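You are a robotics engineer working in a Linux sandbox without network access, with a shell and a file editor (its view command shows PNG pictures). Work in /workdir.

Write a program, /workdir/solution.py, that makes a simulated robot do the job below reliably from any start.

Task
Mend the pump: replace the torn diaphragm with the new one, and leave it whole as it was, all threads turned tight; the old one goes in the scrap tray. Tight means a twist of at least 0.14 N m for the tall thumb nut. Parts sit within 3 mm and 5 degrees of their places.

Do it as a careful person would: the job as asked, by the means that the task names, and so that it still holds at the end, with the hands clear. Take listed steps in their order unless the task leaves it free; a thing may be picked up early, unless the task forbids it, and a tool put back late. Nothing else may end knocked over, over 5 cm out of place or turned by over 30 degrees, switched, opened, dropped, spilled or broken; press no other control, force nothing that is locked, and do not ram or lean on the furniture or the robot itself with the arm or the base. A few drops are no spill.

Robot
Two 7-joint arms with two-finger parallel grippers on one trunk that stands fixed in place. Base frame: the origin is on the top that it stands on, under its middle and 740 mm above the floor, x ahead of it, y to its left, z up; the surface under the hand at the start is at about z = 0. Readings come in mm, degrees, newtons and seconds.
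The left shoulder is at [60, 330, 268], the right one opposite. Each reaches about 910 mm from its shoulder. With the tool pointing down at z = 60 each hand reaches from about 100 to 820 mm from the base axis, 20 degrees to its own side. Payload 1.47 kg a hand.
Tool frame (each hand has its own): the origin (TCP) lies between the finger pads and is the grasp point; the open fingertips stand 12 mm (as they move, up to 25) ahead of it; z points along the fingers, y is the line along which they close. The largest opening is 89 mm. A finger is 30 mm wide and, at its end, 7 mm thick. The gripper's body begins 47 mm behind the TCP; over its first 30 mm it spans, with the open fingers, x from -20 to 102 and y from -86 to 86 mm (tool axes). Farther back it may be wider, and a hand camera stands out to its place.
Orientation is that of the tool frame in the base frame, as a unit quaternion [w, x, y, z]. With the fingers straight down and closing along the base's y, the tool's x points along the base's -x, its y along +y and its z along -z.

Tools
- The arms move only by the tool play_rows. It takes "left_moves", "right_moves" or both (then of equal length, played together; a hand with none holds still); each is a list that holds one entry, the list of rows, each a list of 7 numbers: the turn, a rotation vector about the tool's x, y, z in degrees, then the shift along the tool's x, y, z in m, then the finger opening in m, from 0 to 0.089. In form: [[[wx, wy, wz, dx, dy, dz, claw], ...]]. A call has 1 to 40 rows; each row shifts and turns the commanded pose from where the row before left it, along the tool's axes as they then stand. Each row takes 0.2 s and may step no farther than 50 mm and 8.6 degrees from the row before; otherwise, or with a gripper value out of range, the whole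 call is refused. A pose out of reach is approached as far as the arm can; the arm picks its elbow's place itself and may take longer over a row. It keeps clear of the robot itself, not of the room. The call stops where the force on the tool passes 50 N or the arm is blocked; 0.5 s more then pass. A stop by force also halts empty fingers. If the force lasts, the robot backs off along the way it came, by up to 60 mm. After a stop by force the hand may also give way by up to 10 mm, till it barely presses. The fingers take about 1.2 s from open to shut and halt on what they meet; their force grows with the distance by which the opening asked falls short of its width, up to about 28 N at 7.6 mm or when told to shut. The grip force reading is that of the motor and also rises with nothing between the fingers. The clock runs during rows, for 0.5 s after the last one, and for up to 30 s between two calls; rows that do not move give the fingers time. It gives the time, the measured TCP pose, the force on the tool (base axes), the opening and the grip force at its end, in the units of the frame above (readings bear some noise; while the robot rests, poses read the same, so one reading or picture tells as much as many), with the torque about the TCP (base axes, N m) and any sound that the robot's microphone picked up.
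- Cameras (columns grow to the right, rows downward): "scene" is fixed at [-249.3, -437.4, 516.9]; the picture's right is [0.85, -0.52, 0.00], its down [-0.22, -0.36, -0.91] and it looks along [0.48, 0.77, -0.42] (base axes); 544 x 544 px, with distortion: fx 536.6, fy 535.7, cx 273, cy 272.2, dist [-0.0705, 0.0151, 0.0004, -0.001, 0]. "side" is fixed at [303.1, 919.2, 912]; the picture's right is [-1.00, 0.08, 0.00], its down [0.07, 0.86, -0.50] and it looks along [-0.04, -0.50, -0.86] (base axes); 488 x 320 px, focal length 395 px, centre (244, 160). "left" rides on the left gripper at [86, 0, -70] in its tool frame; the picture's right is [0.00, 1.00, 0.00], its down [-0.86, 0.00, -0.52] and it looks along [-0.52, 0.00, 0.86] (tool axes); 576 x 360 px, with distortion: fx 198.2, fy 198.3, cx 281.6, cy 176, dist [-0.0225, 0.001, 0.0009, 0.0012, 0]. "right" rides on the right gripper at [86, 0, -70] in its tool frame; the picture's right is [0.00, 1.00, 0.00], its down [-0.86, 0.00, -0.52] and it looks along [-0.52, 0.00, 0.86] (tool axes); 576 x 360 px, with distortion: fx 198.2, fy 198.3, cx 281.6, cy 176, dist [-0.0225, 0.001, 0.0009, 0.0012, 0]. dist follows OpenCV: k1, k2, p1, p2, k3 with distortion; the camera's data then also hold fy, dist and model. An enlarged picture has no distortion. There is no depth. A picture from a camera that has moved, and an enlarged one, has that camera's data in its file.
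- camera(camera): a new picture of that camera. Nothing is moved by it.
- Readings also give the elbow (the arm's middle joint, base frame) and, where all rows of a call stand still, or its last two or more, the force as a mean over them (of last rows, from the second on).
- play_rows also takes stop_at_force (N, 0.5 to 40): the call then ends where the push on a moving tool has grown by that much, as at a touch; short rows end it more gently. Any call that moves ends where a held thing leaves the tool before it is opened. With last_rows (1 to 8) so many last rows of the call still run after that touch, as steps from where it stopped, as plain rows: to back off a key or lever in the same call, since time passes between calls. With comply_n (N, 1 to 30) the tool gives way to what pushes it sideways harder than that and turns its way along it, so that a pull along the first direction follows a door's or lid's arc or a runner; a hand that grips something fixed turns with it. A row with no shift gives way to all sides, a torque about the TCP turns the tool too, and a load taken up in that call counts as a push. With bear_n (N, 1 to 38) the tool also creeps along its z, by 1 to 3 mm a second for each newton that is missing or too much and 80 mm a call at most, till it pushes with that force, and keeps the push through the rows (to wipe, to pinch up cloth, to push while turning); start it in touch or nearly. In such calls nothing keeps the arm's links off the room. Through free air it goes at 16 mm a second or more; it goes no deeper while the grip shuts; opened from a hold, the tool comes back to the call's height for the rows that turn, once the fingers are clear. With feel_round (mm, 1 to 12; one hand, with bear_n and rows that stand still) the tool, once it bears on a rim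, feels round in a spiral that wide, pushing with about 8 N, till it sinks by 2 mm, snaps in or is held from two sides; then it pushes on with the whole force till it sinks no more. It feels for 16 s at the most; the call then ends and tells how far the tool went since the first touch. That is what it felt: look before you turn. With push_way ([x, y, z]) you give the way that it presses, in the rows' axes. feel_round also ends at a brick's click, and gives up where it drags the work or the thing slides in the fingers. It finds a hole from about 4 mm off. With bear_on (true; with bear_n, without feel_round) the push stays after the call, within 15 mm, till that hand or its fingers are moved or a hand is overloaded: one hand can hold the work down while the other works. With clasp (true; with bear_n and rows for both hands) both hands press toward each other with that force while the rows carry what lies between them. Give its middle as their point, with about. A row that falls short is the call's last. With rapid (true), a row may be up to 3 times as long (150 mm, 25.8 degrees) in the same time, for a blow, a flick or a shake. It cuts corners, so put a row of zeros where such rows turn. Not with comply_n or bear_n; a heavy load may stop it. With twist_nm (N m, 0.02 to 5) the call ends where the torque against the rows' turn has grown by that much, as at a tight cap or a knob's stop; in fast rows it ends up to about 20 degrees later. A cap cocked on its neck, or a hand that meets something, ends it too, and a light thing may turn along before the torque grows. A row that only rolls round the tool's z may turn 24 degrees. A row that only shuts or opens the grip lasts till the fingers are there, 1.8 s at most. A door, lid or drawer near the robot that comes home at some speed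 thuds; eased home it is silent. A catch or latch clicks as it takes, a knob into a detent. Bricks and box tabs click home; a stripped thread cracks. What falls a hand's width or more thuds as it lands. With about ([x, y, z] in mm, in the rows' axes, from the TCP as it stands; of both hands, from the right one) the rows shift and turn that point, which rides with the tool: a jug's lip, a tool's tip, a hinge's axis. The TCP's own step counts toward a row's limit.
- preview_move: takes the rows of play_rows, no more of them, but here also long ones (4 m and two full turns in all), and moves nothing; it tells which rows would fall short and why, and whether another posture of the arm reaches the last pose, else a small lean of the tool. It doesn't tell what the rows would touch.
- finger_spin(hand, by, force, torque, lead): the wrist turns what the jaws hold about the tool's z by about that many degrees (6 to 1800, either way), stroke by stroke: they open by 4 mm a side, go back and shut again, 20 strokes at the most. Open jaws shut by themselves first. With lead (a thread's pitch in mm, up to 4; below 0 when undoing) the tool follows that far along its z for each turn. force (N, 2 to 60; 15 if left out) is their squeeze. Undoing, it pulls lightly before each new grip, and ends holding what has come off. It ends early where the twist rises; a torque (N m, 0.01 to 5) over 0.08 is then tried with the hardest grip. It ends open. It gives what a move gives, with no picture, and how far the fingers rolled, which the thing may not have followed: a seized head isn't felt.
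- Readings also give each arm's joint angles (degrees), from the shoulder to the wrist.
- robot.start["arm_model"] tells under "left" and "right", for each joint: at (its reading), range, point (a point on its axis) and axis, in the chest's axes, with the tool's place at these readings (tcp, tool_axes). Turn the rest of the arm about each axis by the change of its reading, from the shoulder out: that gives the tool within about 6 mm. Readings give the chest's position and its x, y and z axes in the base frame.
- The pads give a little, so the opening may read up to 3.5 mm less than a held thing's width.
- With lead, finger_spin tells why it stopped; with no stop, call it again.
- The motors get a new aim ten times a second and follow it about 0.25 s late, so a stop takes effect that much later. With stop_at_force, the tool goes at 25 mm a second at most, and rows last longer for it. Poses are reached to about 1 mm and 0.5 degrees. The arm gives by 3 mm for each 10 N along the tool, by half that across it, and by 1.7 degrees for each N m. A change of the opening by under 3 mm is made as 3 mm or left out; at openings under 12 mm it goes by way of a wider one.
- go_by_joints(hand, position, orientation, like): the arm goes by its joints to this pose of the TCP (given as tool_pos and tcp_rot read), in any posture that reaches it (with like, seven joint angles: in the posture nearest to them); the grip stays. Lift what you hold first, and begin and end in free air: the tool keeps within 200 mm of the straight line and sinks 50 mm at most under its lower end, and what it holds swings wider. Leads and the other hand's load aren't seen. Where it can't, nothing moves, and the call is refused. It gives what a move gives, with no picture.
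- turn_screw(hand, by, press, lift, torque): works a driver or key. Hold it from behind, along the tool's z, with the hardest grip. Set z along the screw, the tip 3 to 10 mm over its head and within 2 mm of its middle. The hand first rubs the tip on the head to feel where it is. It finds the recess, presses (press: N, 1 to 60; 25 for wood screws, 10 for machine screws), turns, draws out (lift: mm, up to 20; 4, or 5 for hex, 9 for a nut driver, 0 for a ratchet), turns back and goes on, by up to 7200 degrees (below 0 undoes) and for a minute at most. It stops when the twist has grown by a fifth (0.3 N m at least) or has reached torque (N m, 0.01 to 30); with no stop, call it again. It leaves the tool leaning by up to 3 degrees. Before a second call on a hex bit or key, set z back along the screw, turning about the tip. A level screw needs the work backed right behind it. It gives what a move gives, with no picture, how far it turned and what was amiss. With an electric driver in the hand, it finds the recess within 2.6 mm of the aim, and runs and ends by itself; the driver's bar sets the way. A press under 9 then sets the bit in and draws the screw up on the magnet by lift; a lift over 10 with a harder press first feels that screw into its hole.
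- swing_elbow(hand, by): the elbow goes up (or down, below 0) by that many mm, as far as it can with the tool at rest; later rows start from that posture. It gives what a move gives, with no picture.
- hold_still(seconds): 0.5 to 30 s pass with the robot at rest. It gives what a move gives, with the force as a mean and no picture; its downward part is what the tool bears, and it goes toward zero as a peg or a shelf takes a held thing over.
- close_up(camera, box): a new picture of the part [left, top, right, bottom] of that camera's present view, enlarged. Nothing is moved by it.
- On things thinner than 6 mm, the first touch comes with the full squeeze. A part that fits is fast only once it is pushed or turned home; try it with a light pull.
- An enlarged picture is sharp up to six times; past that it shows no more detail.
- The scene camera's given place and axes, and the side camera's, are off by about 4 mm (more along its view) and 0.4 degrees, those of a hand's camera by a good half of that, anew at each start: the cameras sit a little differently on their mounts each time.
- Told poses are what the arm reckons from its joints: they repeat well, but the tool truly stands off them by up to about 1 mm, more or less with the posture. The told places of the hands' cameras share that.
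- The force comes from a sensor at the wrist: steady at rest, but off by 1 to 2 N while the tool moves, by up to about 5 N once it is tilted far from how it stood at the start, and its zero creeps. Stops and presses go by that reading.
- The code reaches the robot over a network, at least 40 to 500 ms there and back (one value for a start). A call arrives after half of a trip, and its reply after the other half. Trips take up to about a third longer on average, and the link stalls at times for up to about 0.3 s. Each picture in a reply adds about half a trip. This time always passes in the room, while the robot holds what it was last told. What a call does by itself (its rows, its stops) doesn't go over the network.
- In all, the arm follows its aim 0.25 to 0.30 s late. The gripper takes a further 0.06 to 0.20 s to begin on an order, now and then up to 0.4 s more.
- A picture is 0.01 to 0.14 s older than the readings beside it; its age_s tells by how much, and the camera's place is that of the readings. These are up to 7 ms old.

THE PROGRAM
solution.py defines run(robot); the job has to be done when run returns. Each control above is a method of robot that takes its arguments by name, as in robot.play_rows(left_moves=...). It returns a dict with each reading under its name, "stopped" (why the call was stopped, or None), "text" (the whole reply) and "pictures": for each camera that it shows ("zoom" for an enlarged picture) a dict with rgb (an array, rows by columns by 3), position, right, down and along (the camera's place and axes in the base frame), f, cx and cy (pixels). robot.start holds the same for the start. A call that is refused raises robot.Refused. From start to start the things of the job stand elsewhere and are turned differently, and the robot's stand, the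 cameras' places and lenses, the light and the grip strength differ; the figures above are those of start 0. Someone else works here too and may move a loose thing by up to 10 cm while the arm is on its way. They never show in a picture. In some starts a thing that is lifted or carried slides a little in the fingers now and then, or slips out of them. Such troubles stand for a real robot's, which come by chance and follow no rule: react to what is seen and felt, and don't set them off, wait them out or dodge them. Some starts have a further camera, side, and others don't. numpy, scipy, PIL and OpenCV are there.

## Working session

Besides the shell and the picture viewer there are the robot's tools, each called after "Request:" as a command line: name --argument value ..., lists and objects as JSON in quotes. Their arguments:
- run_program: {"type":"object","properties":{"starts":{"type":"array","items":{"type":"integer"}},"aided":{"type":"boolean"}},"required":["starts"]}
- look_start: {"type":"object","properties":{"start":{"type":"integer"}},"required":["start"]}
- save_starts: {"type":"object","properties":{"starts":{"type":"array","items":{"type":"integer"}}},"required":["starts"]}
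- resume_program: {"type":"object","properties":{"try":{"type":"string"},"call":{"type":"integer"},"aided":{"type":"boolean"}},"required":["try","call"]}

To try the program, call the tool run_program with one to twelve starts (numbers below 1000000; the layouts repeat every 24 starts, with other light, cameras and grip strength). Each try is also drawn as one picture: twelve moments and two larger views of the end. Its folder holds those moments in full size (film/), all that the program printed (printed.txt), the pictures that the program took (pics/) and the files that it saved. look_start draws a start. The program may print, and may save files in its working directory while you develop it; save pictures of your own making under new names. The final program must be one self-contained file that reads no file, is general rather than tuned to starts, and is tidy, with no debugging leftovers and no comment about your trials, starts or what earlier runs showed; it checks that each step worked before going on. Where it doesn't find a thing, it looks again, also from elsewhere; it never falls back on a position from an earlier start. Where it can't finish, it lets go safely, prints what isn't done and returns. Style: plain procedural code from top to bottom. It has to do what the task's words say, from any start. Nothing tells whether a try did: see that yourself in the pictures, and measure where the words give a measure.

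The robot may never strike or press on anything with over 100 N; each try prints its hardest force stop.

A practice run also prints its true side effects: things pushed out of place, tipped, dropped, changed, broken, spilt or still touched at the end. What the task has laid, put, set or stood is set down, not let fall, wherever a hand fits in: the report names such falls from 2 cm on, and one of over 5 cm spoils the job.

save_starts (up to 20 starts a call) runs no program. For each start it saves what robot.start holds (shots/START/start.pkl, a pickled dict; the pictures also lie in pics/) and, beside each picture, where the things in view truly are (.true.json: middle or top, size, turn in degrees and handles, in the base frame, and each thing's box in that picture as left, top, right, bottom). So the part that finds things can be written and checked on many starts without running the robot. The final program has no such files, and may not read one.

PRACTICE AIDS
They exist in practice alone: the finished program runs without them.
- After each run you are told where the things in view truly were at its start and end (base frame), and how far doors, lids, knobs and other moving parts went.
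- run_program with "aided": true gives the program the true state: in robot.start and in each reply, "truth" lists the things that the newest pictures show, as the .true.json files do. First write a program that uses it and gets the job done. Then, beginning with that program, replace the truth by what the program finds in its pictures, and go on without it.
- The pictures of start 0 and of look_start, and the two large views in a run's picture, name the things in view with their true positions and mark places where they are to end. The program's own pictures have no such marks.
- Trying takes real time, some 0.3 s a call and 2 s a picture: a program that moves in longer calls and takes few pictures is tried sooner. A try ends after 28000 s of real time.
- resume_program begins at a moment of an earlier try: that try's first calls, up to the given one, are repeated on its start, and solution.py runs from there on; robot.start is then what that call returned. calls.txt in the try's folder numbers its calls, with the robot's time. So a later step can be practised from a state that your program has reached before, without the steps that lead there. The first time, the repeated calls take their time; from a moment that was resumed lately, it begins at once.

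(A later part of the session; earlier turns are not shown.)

Request:
run_program --starts '[1,3,5,9,12,20,18,22,23,19,21,13]' --aided true

```text
start 1: the program ran to its end; ended at 888 s after 409 calls; force stops 0; side effects: none; picture: runs/022_start1/film.png
truly, at the start (base frame, mm): vacuum pump middle [178.0, 119.0, 78.0], turned -52.0 degrees; new diaphragm middle [85.0, -114.0, 25.0], turned -99.0 degrees; valve plate middle [215.0, 72.0, 119.0], turned -52.0 degrees; pump head middle [219.0, 66.0, 139.0], turned -52.0 degrees; tall thumb nut middle [246.0, 96.0, 154.0], turned -52.0 degrees; tall thumb nut middle [180.0, 89.0, 154.0], turned -52.0 degrees; tall thumb nut middle [224.0, 34.0, 154.0], turned -52.0 degrees; scrap top [108.0, 563.0, 4.0], turned -115.0 degrees; pump leaflet middle [457.0, 374.0, 133.0], turned -105.0 degrees; scrap tray middle [108.0, 563.0, 13.0], turned -115.0 degrees
truly, at the end (base frame, mm): vacuum pump middle [178.0, 119.0, 78.0], turned -52.0 degrees; new diaphragm middle [214.0, 72.0, 107.0], turned -72.0 degrees; valve plate middle [214.0, 71.0, 119.0], turned -52.0 degrees; pump head middle [219.0, 65.0, 139.0], turned -52.0 degrees; tall thumb nut middle [245.0, 96.0, 154.0], turned 168.0 degrees; tall thumb nut middle [180.0, 90.0, 154.0], turned 154.0 degrees; tall thumb nut middle [223.0, 34.0, 154.0], turned 100.0 degrees; torn diaphragm middle [108.0, 566.0, 11.0], turned 93.0 degrees; scrap top [108.0, 563.0, 4.0], turned -115.0 degrees; spares board middle [85.0, -115.0, 9.0], turned -99.0 degrees
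The pump is mended and the torn diaphragm lies in the scrap tray.

start 3: the program ran to its end; ended at 1122 s after 448 calls; force stops 0; side effects: none; picture: runs/022_start3/film.png
truly, at the start (base frame, mm): vacuum pump middle [196.0, 204.0, 78.0], turned -177.0 degrees; new diaphragm middle [-137.0, 106.0, 25.0], turned -118.0 degrees; valve plate middle [136.0, 201.0, 119.0], turned -177.0 degrees; pump head middle [129.0, 201.0, 139.0], turned -177.0 degrees; tall thumb nut middle [138.0, 162.0, 154.0], turned -177.0 degrees; tall thumb nut middle [171.0, 219.0, 154.0], turned -177.0 degrees; tall thumb nut middle [100.0, 216.0, 154.0], turned -177.0 degrees; scrap top [429.0, 645.0, 4.0], turned -122.0 degrees; pump leaflet middle [428.0, 41.0, 133.0], turned -139.0 degrees
truly, at the end (base frame, mm): vacuum pump middle [195.0, 204.0, 78.0], turned -177.0 degrees; new diaphragm middle [136.0, 201.0, 107.0], turned -40.0 degrees; valve plate middle [136.0, 201.0, 119.0], turned -178.0 degrees; pump head middle [127.0, 201.0, 139.0], turned -177.0 degrees; tall thumb nut middle [138.0, 162.0, 154.0], turned 79.0 degrees; tall thumb nut middle [170.0, 219.0, 154.0], turned -15.0 degrees; tall thumb nut middle [99.0, 215.0, 154.0], turned 109.0 degrees; torn diaphragm middle [432.0, 642.0, 11.0], turned -80.0 degrees; scrap top [429.0, 645.0, 4.0], turned -122.0 degrees; spares board middle [-137.0, 106.0, 9.0], turned -118.0 degrees; pump leaflet middle [428.0, 41.0, 133.0], turned -139.0 degrees
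The pump is mended and the torn diaphragm lies in the scrap tray.

start 5: the program ran to its end; ended at 622 s after 303 calls; force stops 0; side effects: none; picture: runs/022_start5/film.png
truly, at the start (base frame, mm): vacuum pump middle [147.0, -99.0, 78.0], turned 80.0 degrees; new diaphragm middle [198.0, 96.0, 25.0], turned 81.0 degrees; valve plate middle [157.0, -40.0, 119.0], turned 80.0 degrees; pump head middle [159.0, -33.0, 139.0], turned 80.0 degrees; tall thumb nut middle [119.0, -33.0, 154.0], turned 80.0 degrees; tall thumb nut middle [167.0, -78.0, 154.0], turned 80.0 degrees; tall thumb nut middle [180.0, -8.0, 154.0], turned 80.0 degrees; scrap top [231.0, -621.0, 4.0], turned 75.0 degrees; spares board middle [198.0, 96.0, 9.0], turned 81.0 degrees; scrap tray middle [231.0, -621.0, 13.0], turned 75.0 degrees
truly, at the end (base frame, mm): vacuum pump middle [147.0, -99.0, 78.0], turned 80.0 degrees; new diaphragm middle [157.0, -40.0, 107.0], turned 60.0 degrees; valve plate middle [-31.0, -138.0, 14.0], turned 126.0 degrees; pump head middle [-209.0, 25.0, 18.0], turned 141.0 degrees; tall thumb nut middle [73.0, 128.0, 13.0], turned -69.0 degrees; tall thumb nut middle [253.0, -111.0, 13.0], turned 143.0 degrees; tall thumb nut middle [227.0, 214.0, 13.0], turned -92.0 degrees; torn diaphragm middle [232.0, -622.0, 11.0], turned -29.0 degrees; scrap top [231.0, -621.0, 4.0], turned 75.0 degrees; spares board middle [198.0, 96.0, 9.0], turned 81.0 degrees
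Stopped: the hand can't get at the valve plate. Not done: fit the valve plate, fit the pump head, fit the first nut, fit the second nut, fit the third nut

start 9: the program ran to its end; ended at 970 s after 488 calls; force stops 0; side effects: none; picture: runs/022_start9/film.png
truly, at the start (base frame, mm): vacuum pump middle [255.0, 211.0, 78.0], turned -146.0 degrees; new diaphragm middle [-163.0, 8.0, 25.0], turned -159.0 degrees; valve plate middle [205.0, 177.0, 119.0], turned -146.0 degrees; pump head middle [199.0, 173.0, 139.0], turned -146.0 degrees; tall thumb nut middle [227.0, 145.0, 154.0], turned -146.0 degrees; tall thumb nut middle [225.0, 210.0, 154.0], turned -146.0 degrees; tall thumb nut middle [166.0, 171.0, 154.0], turned -146.0 degrees; scrap top [361.0, 568.0, 4.0], turned -153.0 degrees; pump leaflet middle [384.0, 7.0, 133.0], turned -135.0 degrees; scrap tray middle [361.0, 568.0, 13.0], turned -153.0 degrees
truly, at the end (base frame, mm): vacuum pump middle [255.0, 211.0, 78.0], turned -146.0 degrees; new diaphragm middle [205.0, 178.0, 107.0], turned -29.0 degrees; valve plate middle [205.0, 177.0, 119.0], turned -146.0 degrees; pump head middle [199.0, 174.0, 139.0], turned -146.0 degrees; tall thumb nut middle [227.0, 145.0, 154.0], turned -90.0 degrees; tall thumb nut middle [225.0, 210.0, 154.0], turned 48.0 degrees; tall thumb nut middle [167.0, 171.0, 154.0], turned -11.0 degrees; torn diaphragm middle [361.0, 568.0, 11.0], turned -65.0 degrees; scrap top [361.0, 569.0, 4.0], turned -153.0 degrees; pump leaflet middle [384.0, 7.0, 133.0], turned -135.0 degrees
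The pump is mended and the torn diaphragm lies in the scrap tray.

start 12: the program ran to its end; ended at 965 s after 431 calls; force stops 0; side effects: none; picture: runs/022_start12/film.png
truly, at the start (base frame, mm): vacuum pump middle [320.0, 357.0, 78.0], turned -81.0 degrees; new diaphragm middle [-131.0, 109.0, 25.0], turned -137.0 degrees; valve plate middle [330.0, 298.0, 119.0], turned -81.0 degrees; pump head middle [331.0, 291.0, 139.0], turned -81.0 degrees; tall thumb nut middle [368.0, 304.0, 154.0], turned -81.0 degrees; tall thumb nut middle [308.0, 330.0, 154.0], turned -81.0 degrees; tall thumb nut middle [319.0, 261.0, 154.0], turned -81.0 degrees; scrap top [469.0, 595.0, 4.0], turned -149.0 degrees; pump leaflet middle [391.0, 56.0, 133.0], turned -138.0 degrees; scrap tray middle [469.0, 595.0, 13.0], turned -149.0 degrees
truly, at the end (base frame, mm): vacuum pump middle [320.0, 358.0, 78.0], turned -81.0 degrees; new diaphragm middle [330.0, 299.0, 107.0], turned -17.0 degrees; valve plate middle [330.0, 299.0, 119.0], turned -81.0 degrees; pump head middle [331.0, 292.0, 139.0], turned -80.0 degrees; tall thumb nut middle [368.0, 305.0, 154.0], turned 76.0 degrees; tall thumb nut middle [308.0, 331.0, 154.0], turned 66.0 degrees; tall thumb nut middle [319.0, 261.0, 154.0], turned 87.0 degrees; torn diaphragm middle [470.0, 595.0, 11.0], turned -40.0 degrees; scrap top [469.0, 595.0, 4.0], turned -149.0 degrees; pump leaflet middle [391.0, 56.0, 133.0], turned -138.0 degrees; scrap tray middle [469.0, 595.0, 13.0], turned -149.0 degrees
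The pump is mended and the torn diaphragm lies in the scrap tray.

start 20: the program ran to its end; ended at 1082 s after 485 calls; force stops 0; side effects: none; picture: runs/022_start20/film.png
truly, at the start (base frame, mm): vacuum pump middle [270.0, 272.0, 78.0], turned -171.0 degrees; new diaphragm middle [-244.0, 40.0, 25.0], turned -137.0 degrees; valve plate middle [211.0, 263.0, 119.0], turned -171.0 degrees; pump head middle [203.0, 261.0, 139.0], turned -171.0 degrees; tall thumb nut middle [217.0, 224.0, 154.0], turned -171.0 degrees; tall thumb nut middle [243.0, 285.0, 154.0], turned -171.0 degrees; tall thumb nut middle [173.0, 273.0, 154.0], turned -171.0 degrees; scrap top [315.0, 559.0, 4.0], turned -130.0 degrees; pump leaflet middle [337.0, -38.0, 133.0], turned -133.0 degrees
truly, at the end (base frame, mm): vacuum pump middle [269.0, 277.0, 78.0], turned -171.0 degrees; new diaphragm middle [210.0, 268.0, 107.0], turned -12.0 degrees; valve plate middle [210.0, 269.0, 119.0], turned -171.0 degrees; pump head middle [202.0, 266.0, 139.0], turned -172.0 degrees; tall thumb nut middle [215.0, 229.0, 154.0], turned 14.0 degrees; tall thumb nut middle [242.0, 289.0, 154.0], turned 3.0 degrees; tall thumb nut middle [172.0, 279.0, 156.0], turned 74.0 degrees; torn diaphragm middle [315.0, 560.0, 11.0], turned -109.0 degrees; scrap top [316.0, 559.0, 4.0], turned -130.0 degrees; scrap tray middle [316.0, 559.0, 13.0], turned -130.0 degrees; pump leaflet middle [354.0, -51.0, 133.0], turned -130.0 degrees
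The pump is mended and the torn diaphragm lies in the scrap tray.

start 18: the program ran to its end; ended at 1088 s after 480 calls; force stops 0; side effects: none; picture: runs/022_start18/film.png
truly, at the start (base frame, mm): vacuum pump middle [234.0, 285.0, 78.0], turned -135.0 degrees; new diaphragm middle [-181.0, 19.0, 25.0], turned -140.0 degrees; valve plate middle [192.0, 243.0, 119.0], turned -135.0 degrees; pump head middle [186.0, 238.0, 139.0], turned -135.0 degrees; tall thumb nut middle [219.0, 215.0, 154.0], turned -135.0 degrees; tall thumb nut middle [205.0, 279.0, 154.0], turned -135.0 degrees; tall thumb nut middle [155.0, 229.0, 154.0], turned -135.0 degrees; scrap top [279.0, 550.0, 4.0], turned -158.0 degrees; pump leaflet middle [378.0, 31.0, 133.0], turned -135.0 degrees; scrap tray middle [279.0, 550.0, 13.0], turned -158.0 degrees
truly, at the end (base frame, mm): vacuum pump middle [234.0, 284.0, 78.0], turned -135.0 degrees; new diaphragm middle [191.0, 243.0, 107.0], turned -39.0 degrees; valve plate middle [192.0, 242.0, 119.0], turned -135.0 degrees; pump head middle [186.0, 237.0, 139.0], turned -135.0 degrees; tall thumb nut middle [219.0, 214.0, 154.0], turned -135.0 degrees; tall thumb nut middle [205.0, 279.0, 154.0], turned 84.0 degrees; tall thumb nut middle [154.0, 229.0, 154.0], turned 48.0 degrees; torn diaphragm middle [275.0, 550.0, 11.0], turned -59.0 degrees; scrap top [279.0, 550.0, 4.0], turned -158.0 degrees; pump leaflet middle [378.0, 31.0, 133.0], turned -135.0 degrees; scrap tray middle [279.0, 550.0, 13.0], turned -158.0 degrees
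The pump is mended and the torn diaphragm lies in the scrap tray.

start 22: the program ran to its end; ended at 1368 s after 465 calls; force stops 0; side effects: none; picture: runs/022_start22/film.png
truly, at the start (base frame, mm): vacuum pump middle [199.0, 248.0, 78.0], turned -137.0 degrees; new diaphragm middle [-135.0, 115.0, 25.0], turned -139.0 degrees; valve plate middle [155.0, 207.0, 119.0], turned -137.0 degrees; pump head middle [149.0, 202.0, 139.0], turned -137.0 degrees; tall thumb nut middle [181.0, 179.0, 154.0], turned -137.0 degrees; tall thumb nut middle [169.0, 243.0, 154.0], turned -137.0 degrees; tall thumb nut middle [118.0, 195.0, 154.0], turned -137.0 degrees; scrap top [368.0, 618.0, 4.0], turned -114.0 degrees; pump leaflet middle [429.0, 81.0, 133.0], turned -128.0 degrees; scrap tray middle [368.0, 618.0, 13.0], turned -114.0 degrees
truly, at the end (base frame, mm): vacuum pump middle [199.0, 248.0, 78.0], turned -137.0 degrees; new diaphragm middle [156.0, 208.0, 107.0], turned -59.0 degrees; valve plate middle [155.0, 208.0, 119.0], turned -137.0 degrees; pump head middle [149.0, 202.0, 139.0], turned -137.0 degrees; tall thumb nut middle [182.0, 179.0, 154.0], turned -90.0 degrees; tall thumb nut middle [170.0, 244.0, 154.0], turned -104.0 degrees; tall thumb nut middle [118.0, 195.0, 154.0], turned 108.0 degrees; torn diaphragm middle [368.0, 620.0, 11.0], turned -47.0 degrees; scrap top [368.0, 618.0, 4.0], turned -114.0 degrees; pump leaflet middle [429.0, 81.0, 133.0], turned -128.0 degrees; spares board middle [-135.0, 115.0, 9.0], turned -139.0 degrees
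The pump is mended and the torn diaphragm lies in the scrap tray.

start 23: the program ran to its end; ended at 1232 s after 449 calls; force stops 0; side effects: none; picture: runs/022_start23/film.png
truly, at the start (base frame, mm): vacuum pump middle [272.0, 369.0, 78.0], turned 173.0 degrees; new diaphragm middle [-132.0, 115.0, 25.0], turned -120.0 degrees; valve plate middle [213.0, 376.0, 119.0], turned 173.0 degrees; pump head middle [205.0, 377.0, 139.0], turned 173.0 degrees; tall thumb nut middle [208.0, 338.0, 154.0], turned 173.0 degrees; tall thumb nut middle [250.0, 388.0, 154.0], turned 173.0 degrees; tall thumb nut middle [180.0, 397.0, 154.0], turned 173.0 degrees; scrap top [457.0, 613.0, 4.0], turned -154.0 degrees; pump leaflet middle [447.0, 103.0, 133.0], turned -147.0 degrees
truly, at the end (base frame, mm): vacuum pump middle [269.0, 366.0, 78.0], turned 170.0 degrees; new diaphragm middle [209.0, 377.0, 107.0], turned 38.0 degrees; valve plate middle [209.0, 376.0, 119.0], turned 170.0 degrees; pump head middle [203.0, 377.0, 139.0], turned 169.0 degrees; tall thumb nut middle [203.0, 338.0, 154.0], turned 95.0 degrees; tall thumb nut middle [247.0, 386.0, 154.0], turned -4.0 degrees; tall thumb nut middle [178.0, 399.0, 154.0], turned -166.0 degrees; torn diaphragm middle [459.0, 615.0, 11.0], turned -175.0 degrees; scrap top [457.0, 614.0, 4.0], turned -154.0 degrees; pump leaflet middle [447.0, 103.0, 133.0], turned -147.0 degrees
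The pump is mended and the torn diaphragm lies in the scrap tray.

start 19: the program ran to its end; ended at 1050 s after 472 calls; force stops 0; side effects: none; picture: runs/022_start19/film.png
truly, at the start (base frame, mm): vacuum pump middle [126.0, 178.0, 78.0], turned -126.0 degrees; new diaphragm middle [-248.0, -5.0, 25.0], turned -149.0 degrees; valve plate middle [91.0, 130.0, 119.0], turned -126.0 degrees; pump head middle [86.0, 124.0, 139.0], turned -126.0 degrees; tall thumb nut middle [122.0, 107.0, 154.0], turned -126.0 degrees; tall thumb nut middle [98.0, 168.0, 154.0], turned -126.0 degrees; tall thumb nut middle [56.0, 111.0, 154.0], turned -126.0 degrees; scrap top [332.0, 511.0, 4.0], turned -155.0 degrees; pump leaflet middle [355.0, -10.0, 133.0], turned -139.0 degrees; scrap tray middle [332.0, 511.0, 13.0], turned -155.0 degrees
truly, at the end (base frame, mm): vacuum pump middle [126.0, 179.0, 78.0], turned -127.0 degrees; new diaphragm middle [91.0, 132.0, 107.0], turned -98.0 degrees; valve plate middle [90.0, 131.0, 119.0], turned -126.0 degrees; pump head middle [86.0, 126.0, 139.0], turned -127.0 degrees; tall thumb nut middle [122.0, 108.0, 154.0], turned -78.0 degrees; tall thumb nut middle [98.0, 169.0, 154.0], turned 163.0 degrees; tall thumb nut middle [56.0, 112.0, 154.0], turned 79.0 degrees; torn diaphragm middle [336.0, 514.0, 11.0], turned -9.0 degrees; scrap top [332.0, 511.0, 4.0], turned -155.0 degrees; pump leaflet middle [355.0, -10.0, 133.0], turned -139.0 degrees
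The pump is mended and the torn diaphragm lies in the scrap tray.

start 21: the program ran to its end; ended at 1008 s after 420 calls; force stops 0; side effects: none; picture: runs/022_start21/film.png
truly, at the start (base frame, mm): vacuum pump middle [199.0, -86.0, 78.0], turned 159.0 degrees; new diaphragm middle [257.0, 187.0, 25.0], turned 113.0 degrees; valve plate middle [143.0, -64.0, 119.0], turned 159.0 degrees; pump head middle [136.0, -61.0, 139.0], turned 159.0 degrees; tall thumb nut middle [129.0, -100.0, 154.0], turned 159.0 degrees; tall thumb nut middle [182.0, -61.0, 154.0], turned 159.0 degrees; tall thumb nut middle [116.0, -35.0, 154.0], turned 159.0 degrees; scrap top [188.0, -613.0, 4.0], turned 113.0 degrees; scrap tray middle [188.0, -613.0, 13.0], turned 113.0 degrees; spares board middle [257.0, 187.0, 9.0], turned 113.0 degrees
truly, at the end (base frame, mm): vacuum pump middle [199.0, -86.0, 78.0], turned 159.0 degrees; new diaphragm middle [143.0, -64.0, 107.0], turned 111.0 degrees; valve plate middle [144.0, -63.0, 119.0], turned 159.0 degrees; pump head middle [137.0, -60.0, 139.0], turned 159.0 degrees; tall thumb nut middle [129.0, -100.0, 154.0], turned -51.0 degrees; tall thumb nut middle [182.0, -61.0, 154.0], turned -42.0 degrees; tall thumb nut middle [116.0, -35.0, 154.0], turned -5.0 degrees; torn diaphragm middle [186.0, -613.0, 11.0], turned 26.0 degrees; scrap top [189.0, -614.0, 4.0], turned 113.0 degrees; spares board middle [257.0, 187.0, 9.0], turned 113.0 degrees
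The pump is mended and the torn diaphragm lies in the scrap tray.

start 13: the program ran to its end; ended at 886 s after 422 calls; force stops 0; side effects: none; picture: runs/022_start13/film.png
truly, at the start (base frame, mm): vacuum pump middle [252.0, 364.0, 78.0], turned -72.0 degrees; new diaphragm middle [-133.0, 162.0, 25.0], turned -133.0 degrees; valve plate middle [271.0, 306.0, 119.0], turned -72.0 degrees; pump head middle [273.0, 299.0, 139.0], turned -72.0 degrees; tall thumb nut middle [308.0, 318.0, 154.0], turned -72.0 degrees; tall thumb nut middle [244.0, 335.0, 154.0], turned -72.0 degrees; tall thumb nut middle [265.0, 268.0, 154.0], turned -72.0 degrees; scrap top [446.0, 627.0, 4.0], turned -116.0 degrees; pump leaflet middle [466.0, 80.0, 133.0], turned -120.0 degrees
truly, at the end (base frame, mm): vacuum pump middle [252.0, 363.0, 78.0], turned -72.0 degrees; new diaphragm middle [270.0, 306.0, 107.0], turned 14.0 degrees; valve plate middle [271.0, 306.0, 119.0], turned -71.0 degrees; pump head middle [274.0, 299.0, 139.0], turned -72.0 degrees; tall thumb nut middle [308.0, 319.0, 154.0], turned 109.0 degrees; tall thumb nut middle [244.0, 335.0, 154.0], turned 151.0 degrees; tall thumb nut middle [266.0, 268.0, 154.0], turned 119.0 degrees; torn diaphragm middle [447.0, 627.0, 11.0], turned -36.0 degrees; scrap top [446.0, 628.0, 4.0], turned -116.0 degrees; pump leaflet middle [466.0, 80.0, 133.0], turned -120.0 degrees
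The pump is mended and the torn diaphragm lies in the scrap tray.
```

```bash
cd /workdir && cat src/a_shapes.py src/b_vision.py
```

```text
"""Replace the diaphragm of the vacuum pump.

Lengths are in mm and angles in degrees, in the base frame. The pose of a thing
is [x, y, z, yaw] of the middle of its underside. The pose of a hand is
[x, y, z, yaw, lean] of the TCP: fingers down, the camera's side toward yaw,
and the wrist leaning that way by lean.
"""
import itertools
import re
from collections import namedtuple
from types import SimpleNamespace

import cv2
import numpy as np
from scipy.optimize import least_squares
from scipy.spatial.transform import Rotation


# ---------------------------------------------------------------- shapes

Solid = namedtuple("Solid", "x y half_x half_y radius low high paint sharp")


def unit(angle):
    return np.stack([np.cos(np.radians(angle)), np.sin(np.radians(angle))], -1)


def wrap(angle):
    return (angle + 180) % 360 - 180


def bearing(vector):
    return np.degrees(np.arctan2(vector[..., 1], vector[..., 0]))


def spin(yaw):
    c, s = unit(yaw)
    return np.array([[c, -s, 0], [s, c, 0], [0, 0, 1]])


def to_base(pose, points):
    return np.asarray(points, float) @ spin(pose[3]).T + pose[:3]


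def to_local(pose, points):
    return (np.asarray(points, float) - pose[:3]) @ spin(pose[3])


def disc(radius, low, high, paint, at=(0, 0), sharp=True):
    return Solid(*at, 0, 0, radius, low, high, paint, sharp)


def block(length, width, low, high, paint, at=(0, 0), sharp=True):
    return Solid(*at, length / 2, width / 2, 0, low, high, paint, sharp)


def shifted(solids, x, y, z):
    return [s._replace(x=s.x + x, y=s.y + y, low=s.low + z, high=s.high + z) for s in solids]


def side_gap(solid, points):
    x = np.abs(points[..., 0] - solid.x) - solid.half_x
    y = np.abs(points[..., 1] - solid.y) - solid.half_y
    return np.hypot(np.maximum(x, 0), np.maximum(y, 0)) + np.minimum(np.maximum(x, y), 0) - solid.radius


def gap(solids, points):
    """Distance from each point to the nearest solid, below zero inside. Flat marks don't count."""
    least = np.full(points.shape[:-1], np.inf)
    for s in solids:
        if s.high > s.low:
            side, up = side_gap(s, points), np.maximum(s.low - points[..., 2], points[..., 2] - s.high)
            outside = np.hypot(np.maximum(side, 0), np.maximum(up, 0))
            least = np.minimum(least, outside + np.minimum(np.maximum(side, up), 0))
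    return least


def outline(solid, height, spacing):
    """Points round a solid at one height, and the bearings of their outward normals."""
    if solid.radius:
        normals = np.linspace(0, 360, int(np.clip(6.3 * solid.radius / spacing, 12, 72)), endpoint=False)
        points = solid.radius * unit(normals)
    else:
        half, points, normals = np.array([solid.half_x, solid.half_y]), [], []
        for normal in (0, 90, 180, 270):
            count = int(np.clip(2 * np.abs(unit(normal + 90)) @ half / spacing, 2, 14))
            points += [half * (unit(normal) + k * unit(normal + 90)) for k in np.linspace(-0.8, 0.8, count)]
            normals += [normal] * count
    return np.column_stack([np.add(points, [solid.x, solid.y]), np.full(len(points), height)]), np.array(normals)


def corners(solids, pose):
    """For each solid, points round its foot and its top."""
    return [to_base(pose, np.vstack([outline(s, z, 8)[0] for z in (s.low, s.high)])) for s in solids]


STUDS = 39.2 * unit(np.array([90, 205, 335]))
STUD_TOP = 155
LOOSE = 6
UPRIGHT, LYING, UPSIDE_DOWN = 0, 76, 180
MARK = (0, -44.8)

PUMP = [block(230, 110, 0, 8, "dark", (-60, 0)),
        block(92, 92, 8, 90, "case", sharp=False),
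        block(98, 82, 8, 76, "blue", (-96, 0), sharp=False),
        block(98, 56, 76, 90, "blue", (-96, 0), sharp=False),
        block(24, 76, 8, 90, "dark", (-157, 0), sharp=False),
        block(43, 43, 90, 112, "dark", (-86, 0), sharp=False),
        disc(48, 90, 105, "metal"),
        disc(29.5, 105, 105, "metal"),
        *[disc(2.9, 105, STUD_TOP, None, at) for at in STUDS]]
PLATE = [disc(48, 0, 16, "metal"),
         *[disc(3.8, 16, 16, None, at) for at in STUDS],
         block(6, 6.4, 16, 16, "red", MARK),
         block(38, 16, 16, 27, "brass"),
         *[disc(5.2, 27, 27, "dark", (x, 0)) for x in (-10, 10)]]
HEAD = [disc(48, 0, 20, "metal"),
        *[disc(3.8, 20, 20, None, at) for at in STUDS],
        block(6, 6.4, 20, 20, "red", MARK),
        *[disc(4, 6, 14, "brass", r * unit(25), sharp=False) for r in (53, 59, 65)],
        disc(12.6, 21, 35, "dark")]
NUT = [disc(6.7, 0, 16.5, "dark"), disc(10.8, 16.5, 26, "dark"), disc(3.4, 26, 26, "dark")]
NEW = [disc(28, 0, 4.5, "dark"), disc(10.6, 4.5, 14.5, "metal")]
TORN = [disc(28, 0, 4.5, "worn"), disc(10.6, 4.5, 14.5, "metal")]
TABLE = [block(1360, 800, 0, 0, "table")]
BOARD = [block(100, 100, 0, 18, "wood")]
TRAY = [block(130, 110, 0, 4, "red", sharp=False),
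        *[block(130, 3, 4, 25, "red", (0, y)) for y in (-53.5, 53.5)],
        *[block(3, 110, 4, 25, "red", (x, 0)) for x in (-63.5, 63.5)]]
LEAFLET = [block(420, 193, 0, 3, None),
           *[block(420, 156 - 0.566 * z, z, z + 33, "print", (0, 0.283 * z - 18), False) for z in range(3, 232, 33)],
           block(420, 3, 262, 265, None, (0, 54)),
           *[block(30, 30, z, z, "plain", (x, 0.566 * z - 96), False) for z in (69, 135, 201) for x in (-245, 245)],
           block(400, 12, 300, 300, "plain", (0, 74), False)]

# A part's place on the pump; the TCP's height over its underside, the jaws' opening before the grip
# and in it; the hand's yaws against the part that grip it, and those that fit between the studs.
Part = namedtuple("Part", "shape seat grip opening width yaws pump_yaws")
TOWARD_STUDS = (90, 212, 328)
BETWEEN_STUDS = (*TOWARD_STUDS, 270, 32, 148)
NUTS = ("first nut", "second nut", "third nut")
PARTS = {
    "torn diaphragm": Part(TORN, (0, 0, 100), 31, 30, 15.5, None, BETWEEN_STUDS),
    "new diaphragm": Part(NEW, (0, 0, 100), 31, 30, 15.5, None, BETWEEN_STUDS),
    "valve plate": Part(PLATE, (0, 0, 105), 41.5, 25, 16, (0, 180), (0, 180)),
    "pump head": Part(HEAD, (0, 0, 121), 46.5, 38, 26, range(0, 360, 30), range(0, 360, 30)),
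    **{name: Part(NUT, (*at, 141), 26, 31, 21.6, None, bearing(at) + np.array([-25, 0, 25, 155, 180, 205]))
       for name, at in zip(NUTS, STUDS)},
}
SHAPES = {"pump": PUMP, "tray": TRAY, "board": BOARD, "leaflet": LEAFLET,
          **{name: part.shape for name, part in PARTS.items()}}


# ---------------------------------------------------------------- seeing

CAMERA_AT = np.array([86, 0, -70])
CAMERA_AXES = np.array([[0, 1, 0], [-0.856, 0, -0.517], [-0.517, 0, 0.856]])

# Brightness, redness, blueness and busyness as logarithms against the table's: (mean, spread).
PAINTS = {
    "table": ((0, 0, 0, 0), (0.25, 0.04, 0.04, 9)),
    "dark": ((-0.85, -0.04, 0.11, 1), (0.35, 0.06, 0.07, 9)),
    "case": ((-0.15, -0.05, 0.09, 1), (0.3, 0.04, 0.05, 9)),
    "metal": ((0.2, -0.05, 0.1, 1), (0.35, 0.04, 0.045, 9)),
    "blue": ((-0.7, -0.27, 0.38, 1), (0.3, 0.1, 0.11, 9)),
    "red": ((-0.35, 0.87, 0, 1), (0.35, 0.25, 0.1, 9)),
    "brass": ((0.1, 0.1, -0.6, 1), (0.45, 0.12, 0.25, 9)),
    "wood": ((0.22, 0.05, -0.14, 1), (0.18, 0.04, 0.06, 9)),
    "worn": ((-0.3, 0.08, -0.03, 1), (0.3, 0.05, 0.06, 9)),
    "plain": ((0, 0, 0, -0.1), (9, 9, 9, 0.6)),
    "print": ((0.23, -0.03, 0.06, 1.5), (0.4, 0.06, 0.07, 0.55)),
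}


def project(pic, points, mount=None):
    """Pixels of base-frame points. The mount is the camera's error: a shift and a turn in its own axes."""
    mount = pic["mount"] if mount is None else mount
    seen = (points - pic["position"]) @ pic["axes"].T - mount[:3]
    seen = seen - np.cross(np.radians(mount[3:]), seen)
    depth = np.maximum(seen[..., 2], 1e-3)
    x, y = np.clip(seen[..., 0] / depth, -2.5, 2.5), np.clip(seen[..., 1] / depth, -2.5, 2.5)
    if pic.get("dist") is not None:
        k1, k2, p1, p2, k3 = pic["dist"]
        r2 = x * x + y * y
        gain = 1 + r2 * (k1 + r2 * (k2 + r2 * k3))
        x, y = x * gain + 2 * p1 * x * y + p2 * (r2 + 2 * x * x), y * gain + 2 * p2 * x * y + p1 * (r2 + 2 * y * y)
    return np.stack([pic["f"] * x + pic["cx"], pic.get("fy", pic["f"]) * y + pic["cy"]], -1)


def sample(image, pixels):
    return cv2.remap(image, pixels.astype(np.float32), None, cv2.INTER_LINEAR)


def level_grid(centre, reach, step, height):
    offsets = step * np.arange(-reach, reach + 1)
    x, y = np.meshgrid(centre[0] + offsets, centre[1] + offsets, indexing="ij")
    return np.stack([x, y, np.full(x.shape, height)], -1)


def hand_outline(opening):
    """Corners of the hand's convex pieces in the tool frame."""
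    inner, tip = opening / 2, 24.5 - 12.5 * (opening / 89) ** 2.5
    pieces = [[(x, y, z) for x in (-38, 42) for y in (-64, 64) for z in (-68, -72)]]
    for side in (-1, 1):
        for section in ([(inner, tip), (inner + 8, tip), (inner, tip - 45), (inner + 8, tip - 45)],
                        [(inner, tip - 19), (inner + 17, tip - 19), (inner, tip - 62), (inner + 19, tip - 62)],
                        [(inner, tip - 50), (inner + 26, tip - 45), (8, -72), (inner + 45, -72)]):
            pieces.append([(x, side * y, z) for x in (-17, 18) for y, z in section])
    return [np.array(piece, float) for piece in pieces]


def prepare(pic, mount, opening, tint=None, hiding=()):
    """A hand camera's picture with the hand masked out and its colours taken against the table's.

    The tint is the table's redness and blueness in this camera, where already known.
    """
    pic = dict(pic, mount=mount, position=np.array(pic["position"], float),
               axes=np.array([pic["right"], pic["down"], pic["along"]], float))
    own = [(piece - CAMERA_AT) @ CAMERA_AXES.T @ pic["axes"] + pic["position"] for piece in hand_outline(opening)]
    pic["clear"] = np.ones(pic["rgb"].shape[:2], np.float32)
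    for piece in [*own, *hiding]:
        cv2.fillConvexPoly(pic["clear"], cv2.convexHull(project(pic, piece).astype(np.int32)), 0)
    pic["log"] = np.log(pic["rgb"].astype(np.float32) + 8)
    smooth = cv2.GaussianBlur(pic["log"], (0, 0), 0.7)
    bright = smooth.mean(-1)
    busy = np.log(cv2.GaussianBlur(np.abs(bright - cv2.GaussianBlur(bright, (0, 0), 2)), (0, 0), 4) + 0.004)
    colour = np.dstack([bright, smooth[..., 0] - smooth[..., 1], smooth[..., 2] - smooth[..., 1], busy])
    pixels = project(pic, level_grid((150, 0), 70, 8, 0)[30:110])
    table = sample(colour, pixels)[sample(pic["clear"], pixels) > 0.99]
    if len(table) < 2000:
        table = colour[pic["clear"] > 0][::20]
    pic["table"] = np.median(table, 0)
    if tint is not None:
        alike = np.abs(table[:, 1:3] - tint).max(1) < 0.05
        pic["table"][1:3] = tint
        if alike.mean() > 0.04:
            pic["table"] = np.median(table[alike], 0)
    pic["colour"] = colour - pic["table"]
    return pic


def patches(solids, spacing):
    """Points on the top faces of a shape and on the table round it, as (point, paint)."""
    found = []
    for s in solids:
        reach = int((max(s.half_x, s.half_y) + s.radius) / spacing) + 1
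        points = level_grid((s.x, s.y), reach, spacing, s.high).reshape(-1, 3)
        keep = side_gap(s, points) < -min(2, min(s.half_x, s.half_y) / 2 + s.radius / 2)
        for other in solids[solids.index(s) + 1:]:
            keep &= (side_gap(other, points) > 1) | (other.high < s.high)
        found += [(point, s.paint) for point in points[keep] if s.paint]
    return found


def rims(solids, spacing):
    """Points on the sharp edges of a shape that no other piece covers, with their normals' bearings."""
    pairs = [outline(s, height, spacing) for s in solids if s.sharp for height in {s.low, s.high}]
    points, normals = np.vstack([p for p, _ in pairs]), np.concatenate([n for _, n in pairs])
    bare = gap(solids, points + np.column_stack([unit(normals), np.full(len(points), 0.5)])) > 0
    return points[bare], normals[bare]


def in_sight(solids, pose, points, eye):
    toward = to_local(pose, eye) - points
    toward /= np.linalg.norm(toward, axis=1, keepdims=True)
    return gap(solids, points[:, None] + np.geomspace(1.5, 120, 30)[:, None] * toward[:, None]).min(1) > -0.15


def paint_map(pics, paint, grid):
    """How well the pictures show a paint at the points of a grid, from -1 to 1."""
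    mean, spread = PAINTS[paint]
    total, count = 0, 0
    for pic in pics:
        pixels = project(pic, grid)
        clear = sample(pic["clear"], pixels) > 0.99
        miss = (((sample(pic["colour"], pixels) - np.float32(mean)) / np.float32(spread)) ** 2).sum(-1)
        total, count = total + clear * (1.4 * np.exp(-miss / 4) - 0.4), count + clear
    return total / np.maximum(count, min(len(pics), 2))


def edge_maps(pics, grid, step):
    """The cosine and the sine of twice the bearing of the edges that show on a grid."""
    maps = 0
    for pic in pics:
        pixels = project(pic, grid)
        blur = 0.5 * step * pic["f"] / np.linalg.norm(grid.mean((0, 1)) - pic["position"])
        view = cv2.GaussianBlur(sample(cv2.GaussianBlur(pic["log"], (0, 0), blur), pixels), (0, 0), 0.6)
        dx, dy = np.gradient(view, axis=(0, 1))
        clear = cv2.erode(sample(pic["clear"], pixels), np.ones((5, 5))) > 0.99
        strength = (dx * dx + dy * dy).sum(-1) + 0.004
        maps = maps + np.array([(dx * dx - dy * dy).sum(-1), 2 * (dx * dy).sum(-1)]) * clear / strength
    return maps / len(pics)


def search(pics, solids, guess, span, step, yaws, edges=True):
    """Scores of a shape on a grid of places round a guess, with the best yaw at each."""
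    size = max(np.hypot(abs(s.x) + s.half_x, abs(s.y) + s.half_y) + s.radius for s in solids)
    marks = patches(solids, max(size / 14, 2.5))
    if guess[2] + solids[0].low < 2:
        margin = 8 + 0.1 * size
        rim = solids[0]._replace(radius=max(s.radius for s in solids) + margin) if solids[0].radius else \
            solids[0]._replace(half_x=solids[0].half_x + margin, half_y=solids[0].half_y + margin)
        marks += [(point, "table") for point in outline(rim, 0, size / 4)[0]]
    pad, reach = int(1.2 * size / step + 12 / step) + 2, int(span / step)
    grids = {}

    def grid(height):
        return grids.setdefault(height, level_grid(guess, reach + pad, step, guess[2] + height))

    names = sorted({(paint, point[2]) for point, paint in marks})
    maps = [paint_map(pics, paint, grid(height)) for paint, height in names]
    points = np.array([point for point, _ in marks])
    layer = np.array([names.index((paint, point[2])) for point, paint in marks])
    paints = [paint for _, paint in marks]
    weight = np.array([paints.count(paint) ** -0.7 for paint in paints])
    weight /= weight.sum()
    normals = np.zeros(0)
    if edges:
        rim, normals = rims(solids, max(size / 20, 2.5))
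        shown = np.any([in_sight(solids, guess, rim, pic["position"]) for pic in pics], 0) if np.ptp(yaws) < 45 \
            else gap(solids, rim + [0, 0, 2]) > 0.5
        rim, normals = rim[shown], normals[shown]
        heights, index = np.unique(rim[:, 2], return_inverse=True)
        layer = np.concatenate([layer, len(maps) + 2 * index, len(maps) + 2 * index + 1])
        maps += [m for height in heights for m in edge_maps(pics, grid(height), step)]
        points = np.vstack([points, rim, rim])
    windows = np.lib.stride_tricks.sliding_window_view(np.float32(maps), (2 * reach + 1,) * 2, axis=(1, 2))
    scores, yaws = [], np.unique(yaws)
    for yaw in yaws:
        i, j = np.round(points @ spin(yaw).T / step).astype(int).T[:2] + pad
        weights = np.concatenate([weight, *(unit(2 * (normals + yaw)).T / max(len(normals), 1))])
        scores.append(np.tensordot(np.float32(weights), windows[layer, i, j], 1) / (1 + edges))
    places = level_grid(guess, reach, step, guess[2])
    return np.dstack([places, yaws[np.argmax(scores, 0)]]), np.max(scores, 0)


def best_of(poses, scores):
    return poses.reshape(-1, 4)[scores.argmax()], scores.max()


def match_edges(pic, solids, pose, reach):
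    """For the shape's edges in sight: the points, their normals in the picture and the edges found along them."""
    points, normals = rims(solids, 2)
    tangents = np.column_stack([unit(normals + 90), 0 * normals])
    for s in solids:
        if s.sharp and 0 < s.radius < 20:
            facing = bearing(to_local(pose, pic["position"])[:2] - [s.x, s.y])
            for side, z in itertools.product((-90, 90), np.arange(s.low + 2, s.high - 1, 3)):
                points = np.vstack([points, [*([s.x, s.y] + s.radius * unit(facing + side)), z]])
                tangents = np.vstack([tangents, [0, 0, 1]])
    shown = in_sight(solids, pose, points, pic["position"])
    points, tangents = points[shown], tangents[shown]
    pixels = project(pic, to_base(pose, points))
    along = project(pic, to_base(pose, points + tangents)) - pixels
    across = along[:, ::-1] * [1, -1] / np.maximum(np.linalg.norm(along, axis=1, keepdims=True), 1e-9)
    scale = pic["f"] / np.maximum((to_base(pose, points) - pic["position"]) @ pic["axes"][2], 1)
    offsets = np.linspace(-1, 1, 33) * np.maximum(reach * scale, 2.5)[:, None]
    line = pixels[:, None] + offsets[..., None] * across[:, None]
    smooth = cv2.GaussianBlur(np.sqrt(np.float32(pic["rgb"])), (0, 0), 1)
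    slope = np.linalg.norm(sample(smooth, line + across[:, None]) - sample(smooth, line - across[:, None]), axis=-1)
    peaks = (slope[:, 1:-1] >= slope[:, :-2]) & (slope[:, 1:-1] > slope[:, 2:])
    pick = (slope[:, 1:-1] * peaks * (1 - 0.6 * np.linspace(-1, 1, 33)[1:-1] ** 2)).argmax(1) + 1
    rows = np.arange(len(points))
    clear = sample(pic["clear"], line).min(1) > 0.99
    strength = np.minimum(slope[rows, pick] * peaks[rows, pick - 1], 1.5) / 1.5
    return points[clear], (across / scale[:, None])[clear], line[rows, pick][clear], strength[clear]


def refine(pics, solids, pose, slack=(9, 9, 0.5, 9), mount_slack=0):
    """Fit a shape to the edges in the pictures: its pose, the camera's mount and the share of edges that fit."""
    first = np.concatenate([pose, pics[0]["mount"]])
    slack = np.concatenate([slack, mount_slack * np.repeat([1, 0.1], 3)])
    free, values = slack > 0, first.copy()

    def misses(values):
        return [((project(pic, to_base(values[:4], points), values[4:]) - found) * across).sum(1)
                for pic, (points, across, found, _) in zip(pics, matches)]

    def costs(part):
        values[free] = part
        miss = np.concatenate(misses(values)) / (0.2 * reach)
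        fit = np.sign(miss) * np.sqrt(np.log1p(miss ** 2)) * strength * 3 / reach / np.sqrt(len(miss) / len(pics) / 9)
        return np.concatenate([fit, (part - first[free]) / slack[free]])

    for reach in (3, 2.5, 2, 1.5, 1.2):
        matches = [match_edges(dict(pic, mount=values[4:]), solids, values[:4], reach) for pic in pics]
        strength = np.concatenate([match[3] for match in matches])
        if len(strength) < 12:
            return pose, first[4:], 0
        values[free] = least_squares(costs, values[free], max_nfev=12).x
    good = (np.abs(np.concatenate(misses(values))) < 0.6) & (strength > 0.2)
    return values[:4], values[4:], good.mean()


def locate(pics, solids, guess, span, turn):
    """Look for a shape within a span and a turn of a guess: its pose and a score from about 0 to 0.8."""
    size = max(abs(s.x) + s.half_x + s.radius for s in solids)
    step = np.clip(size / 25, 1.5, 3)
    pose, _ = best_of(*search(pics, solids, guess, span, step, guess[3] + np.arange(-turn, turn + 1, 5)))
    pose, score = best_of(*search(pics, solids, pose, 2 * step, 1, pose[3] + np.arange(-6, 7, 1.5) * (turn > 0)))
    return refine(pics, solids, pose, (3, 3, 0.5, 3 * (turn > 0)))[0], score


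def fit_mount(pics, solids, guess):
    """The pose of a shape and the camera's mount that agree with pictures from several sides, as in refine."""
    marks = np.column_stack([STUDS, np.full(3, solids[-1].low)])
    seen = [project(pic, to_base(locate([pic], solids, guess, 12, 5)[0], marks)) for pic in pics]

    def misses(values):
        off = [(project(pic, to_base(values[:4], marks), np.append(values[4:], [0, 0, 0])) - pixels) * 200 / pic["f"]
               for pic, pixels in zip(pics, seen)]
        return np.concatenate([np.ravel(off), 5 * values[2:3], values[4:] / 3])

    values = least_squares(misses, np.append(guess, [0, 0, 0]), loss="soft_l1").x
    pose, mount = values[:4], np.append(values[4:], [0, 0, 0])
    for _ in range(2):
        pose, mount, share = refine([dict(pic, mount=mount) for pic in pics], solids, pose, mount_slack=2.5)
    return pose, mount, share


def nut_shade(eye, pose, tilt):
    """How a nut with its head over a pose looks from an eye, on a 1 mm grid 12 mm up. The bore is darkest."""
    ends = [(s, z) for s in NUT[:2] for z in (s.low, s.high)] + [(NUT[2], 0), (NUT[2], NUT[2].high)]
    rings = np.array([[[*(s.radius * unit(angle)), z] for angle in range(0, 360, 15)] for s, z in ends])
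    rings = (rings - rings[2:4].mean((0, 1))) @ Rotation.from_euler("y", tilt, degrees=True).as_matrix().T
    rings = to_base(pose, rings - [0, 0, rings[..., 2].min()])
    flat = eye + (rings - eye) * (pose[2] + 12 - eye[2]) / (rings[..., 2:] - eye[2]) - pose[:3]
    flat = np.int32(4 * (flat[..., 1::-1] + 34.5))
    shade = np.zeros((4 * 69, 4 * 69), np.float32)
    for piece in (flat[0:2], flat[2:4]):
        cv2.fillConvexPoly(shade, cv2.convexHull(piece.reshape(-1, 2)), 1)
    foot, top = rings[4:].mean(1)
    facing = (top - foot) @ (eye - top) / np.linalg.norm(top - foot) / np.linalg.norm(eye - top)
    if abs(facing) > 0.3:
        cv2.fillConvexPoly(shade, flat[5 if facing > 0 else 4], 2)
    return cv2.GaussianBlur(cv2.resize(shade, (69, 69), interpolation=cv2.INTER_AREA), (0, 0), 0.4)


def match_nut(pic, guess):
    """Fit a nut's outline near a guess: its pose, a score from about 0 to 0.9 and its tilt toward its yaw."""
    grid = level_grid(guess, 34 + 12, 1, guess[2] + 12)
    pixels, blur = project(pic, grid), 0.4 * pic["f"] / np.linalg.norm(guess[:3] - pic["position"])
    dark = cv2.GaussianBlur(pic["log"] @ np.float32([-4 / 3, -1 / 3, 2 / 3]), (0, 0), blur)
    slopes = np.dstack(np.gradient(sample(dark, pixels)))
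    clear = cv2.erode(sample(pic["clear"], pixels), np.ones((3, 3))) > 0.99
    slopes *= (clear / np.sqrt((slopes ** 2).sum(-1) + 0.01))[..., None]
    places, fits = level_grid(guess, 12, 1, guess[2]), []
    for tilt, yaw in [(UPRIGHT, 0), (UPSIDE_DOWN, 0), *itertools.product([LYING], range(0, 360, 10))]:
        edges = np.dstack(np.gradient(nut_shade(pic["position"], np.append(guess[:3], yaw), tilt)))
        scores = cv2.matchTemplate(slopes, edges, cv2.TM_CCORR) / np.linalg.norm(edges, axis=-1).sum()
        fits.append((*best_of(np.dstack([places, np.full(scores.shape, yaw)]), scores), tilt))
    return max(fits, key=lambda fit: fit[1])


def locate_nut(pic, guess, span):
    """Look for a nut in any posture among the dark spots within a span of a guess, as in match_nut."""
    spots = [guess]
    if span > 12:
        grid = level_grid(guess, int(span / 3), 3, guess[2] + 12)
        dark = np.float32(paint_map([pic], "dark", grid))
        spot = cv2.GaussianBlur(dark, (0, 0), 2.5) - cv2.GaussianBlur(dark, (0, 0), 6)
        peaks = spot == cv2.dilate(spot, np.ones((7, 7)))
        spots = grid[peaks][np.argsort(-spot[peaks])[:12]] - [0, 0, 12]
    pose, score, tilt = max((match_nut(pic, spot) for spot in spots), key=lambda fit: fit[1])
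    return refine([pic], NUT, pose, (2, 2, 0, 0))[0] if tilt == UPRIGHT else pose, score, tilt
```

```bash
cd /workdir && cat lg.sh; for s in 1 3 5 9 12 20 18 22 23 19 21 13; do echo "== $s: $(grep -c . runs/022_start$s/log.txt) lines; $(tail -1 runs/022_start$s/log.txt)"; grep -E "LOST|HEARD|look_for" runs/022_start$s/log.txt | cut -c1-140 | tail -n +7 | head -12; done
```

```text
#!/bin/sh
# lg.sh RUN START FROM TO [grep -v pattern]
awk -v a=$3 -v b=$4 '$1+0>=a && $1+0<=b' runs/$1_start$2/log.txt | grep -v "${5:-zzzz}" | sed 's/  */ /g; s/\[ /[/g; s/the force on the tool changed by as much as was asked[^[]*/touch /; s/(left hand): //; s/(right hand): //' | cut -c1-${W:-210}
== 1: 336 lines;  888.1  END cpu 35
== 3: 357 lines; 1122.4  END cpu 35
 683.4      > look_for pump head
 686.1      look_for -> True 
== 5: 257 lines;  621.8  END cpu 31
  91.4    > look_for tray
  98.5    look_for -> True 
 513.4      LOST torn diaphragm [ 299.5 -406.4   90.6]
 513.4    > look_for torn diaphragm
 518.5    look_for -> True 
 532.9    > look_for torn diaphragm
 535.4    look_for -> True 
 613.5        LOST valve plate [ -22.8 -140.2  193. ]
 613.5    > look_for valve plate
 615.4    look_for -> True 
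== 9: 416 lines;  970.3  END cpu 61
 611.8      > look_for first nut
 611.8        > look_for pump
 615.3        look_for -> True 
 626.8      look_for -> True cpu2.4
== 12: 372 lines;  965.0  END cpu 37
 415.6      LOST pump head [330.5 299.8 215.8]
 415.6    > look_for pump head
 415.6      > look_for pump
 418.3      look_for -> True cpu1.0
 421.9    look_for -> True cpu1.6
 565.4      LOST valve plate [235.4 155.1  71.8]
 565.4    > look_for valve plate
 567.9    look_for -> True 
== 20: 354 lines; 1082.2  END cpu 36
== 18: 384 lines; 1088.0  END cpu 35
== 22: 343 lines; 1367.3  END cpu 33
== 23: 338 lines; 1232.4  END cpu 33
== 19: 375 lines; 1049.5  END cpu 36
== 21: 351 lines; 1008.2  END cpu 35
== 13: 346 lines;  886.4  END cpu 33
 533.7    > look_for pump head
 535.7    look_for -> True 
```

```bash
cd /workdir && grep -v -E "PREVIEW" runs/022_start5/log.txt | tail -45 | cut -c1-220
```

```text
 554.9    lower [ 231.15 -622.51   31.      0.33    0.  ] -> 37.40 
 558.0    pic call 266 at [ 231.6 -621.8   92.4] roll 60 elb -27 TRUTH [('torn diap', [232.0, -622.0, 11.0], -29.0, 0)]
 558.0    locate [ 231.15 -622.51    0.    -29.67] 12 0 -> ([ 228.75 -622.13    0.91  -29.67], 0.56) 
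 558.0    locate [ 231.15 -622.51    4.    -29.67] 12 0 -> ([ 231.32 -621.98    4.38  -29.67], 0.69) 
 558.0  scrap -> None cpu4.5
 558.0  > put_on new diaphragm
 558.0    > pick_up new diaphragm
 561.4        STRAIGHT -25 -> [-58. -11.  -2. 154.  -1.  37. -59.]
 568.1      approach <(48, 5)> 55 <(48,)> -> [198.08  96.69  49.   494.     0.  ] 
 572.4      STRAIGHT 58 -> [ 69.   7.   3. 131.  -0.  42. -62.]
 572.4      pic call 274 at [198.2  96.5 104. ] roll 62 elb -1
 572.4      locate [198.08  96.69   0.   344.  ] 12 0 -> ([202.08  90.96  -0.16 344.  ], 0.44) 
 572.4      locate [198.08  96.69  18.   344.  ] 12 0 -> ([197.41  96.44  18.1  344.  ], 0.62) 
 576.9      lower [197.41  96.44  49.   494.     0.  ] 5 -> 49.00 
 580.0    pick_up -> True 
 580.0    > insert
 584.4      approach <(6, 5)> 71.50 [0. 0. 0. 0. 0. 0.] -> [156.73 -39.88 131.92 111.54   0.  ] 
 584.4      pic call 281 at [156.5 -40.  203.2] roll 40 elb 11 TRUTH [('new diaph', [157.0, -40.0, 179.0], 60.0, 0)]
 584.4      refine [156.73 -39.88   0.92  79.54] -> ([156.79 -40.03   0.61  79.57], 0.83) 
 590.9        STOP row 18 (right hand): the force on the tool changed by as much as was asked; the [156.9 -39.7 131.2] F [-0.1  0.3  0.3] T 0.02 w 15.2
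 590.9      lower [156.79 -40.03 128.61 111.57   0.  ] 4 -> 131.20 
 594.2    insert -> None 
 594.2  put_on -> None cpu1.4
 594.2  > put_on valve plate
 594.2    > pick_up valve plate
 599.8      approach <(4, 5)> 55 [   0.   1000.    415.74 1415.74] -> [ -71.25 -135.71   41.5   138.59    0.  ] 
 602.6      STRAIGHT 34 -> [122. -38.   3. 173.   2.  45. -16.]
 602.6      pic call 291 at [ -71.6 -135.8   96.6] roll 15 elb 7 TRUTH [('new diaph', [157.0, -40.0, 107.0], 60.0, 0)]
 602.6      locate [ -71.25 -135.71    0.    138.59] 12 20 -> ([ -71.26 -135.64    0.85  138.69], 0.72) 
 606.9      lower [ -71.26 -135.64   41.5   138.69    0.  ] 5 -> 41.60 
 610.0    pick_up -> True 
 610.0    > insert
 613.5        LOST valve plate [ -22.8 -140.2  193. ]
 613.5        STOP row 8 (right hand): the held thing left the tool; the commanded pose is now the [ -22.8 -140.2  193. ] F [-0.1  0.4 -0.4] T 0.01 w 0.0
 613.5      approach [[156.79 -40.03 147.11  79.57   0.  ]] 68.50 [0.] -> None 
 613.5    insert -> None 
 613.5    > look_for valve plate
 615.4      approach -> [  -2.8  -174.84  180.    120.      0.  ] 
 615.4      pic call 300 at [  -3.5 -174.4  179.3] roll 8 elb 5 TRUTH [('valve pla', [-31.0, -138.0, 14.0], 126.0, 0)]
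 615.4      locate [ -22.8 -140.2    0.     0. ] 110 180 -> ([ -30.69 -137.      0.65  124.53], 0.79) 
 615.4    look_for -> True 
 615.4    > pick_up valve plate
 617.9      approach <(4, 5)> 55 [   0.   1000.    415.74 1415.74] -> None 
 621.8  approach -> [149.84 -79.43 330.61  80.     0.  ] 
 621.8  END cpu 31
```

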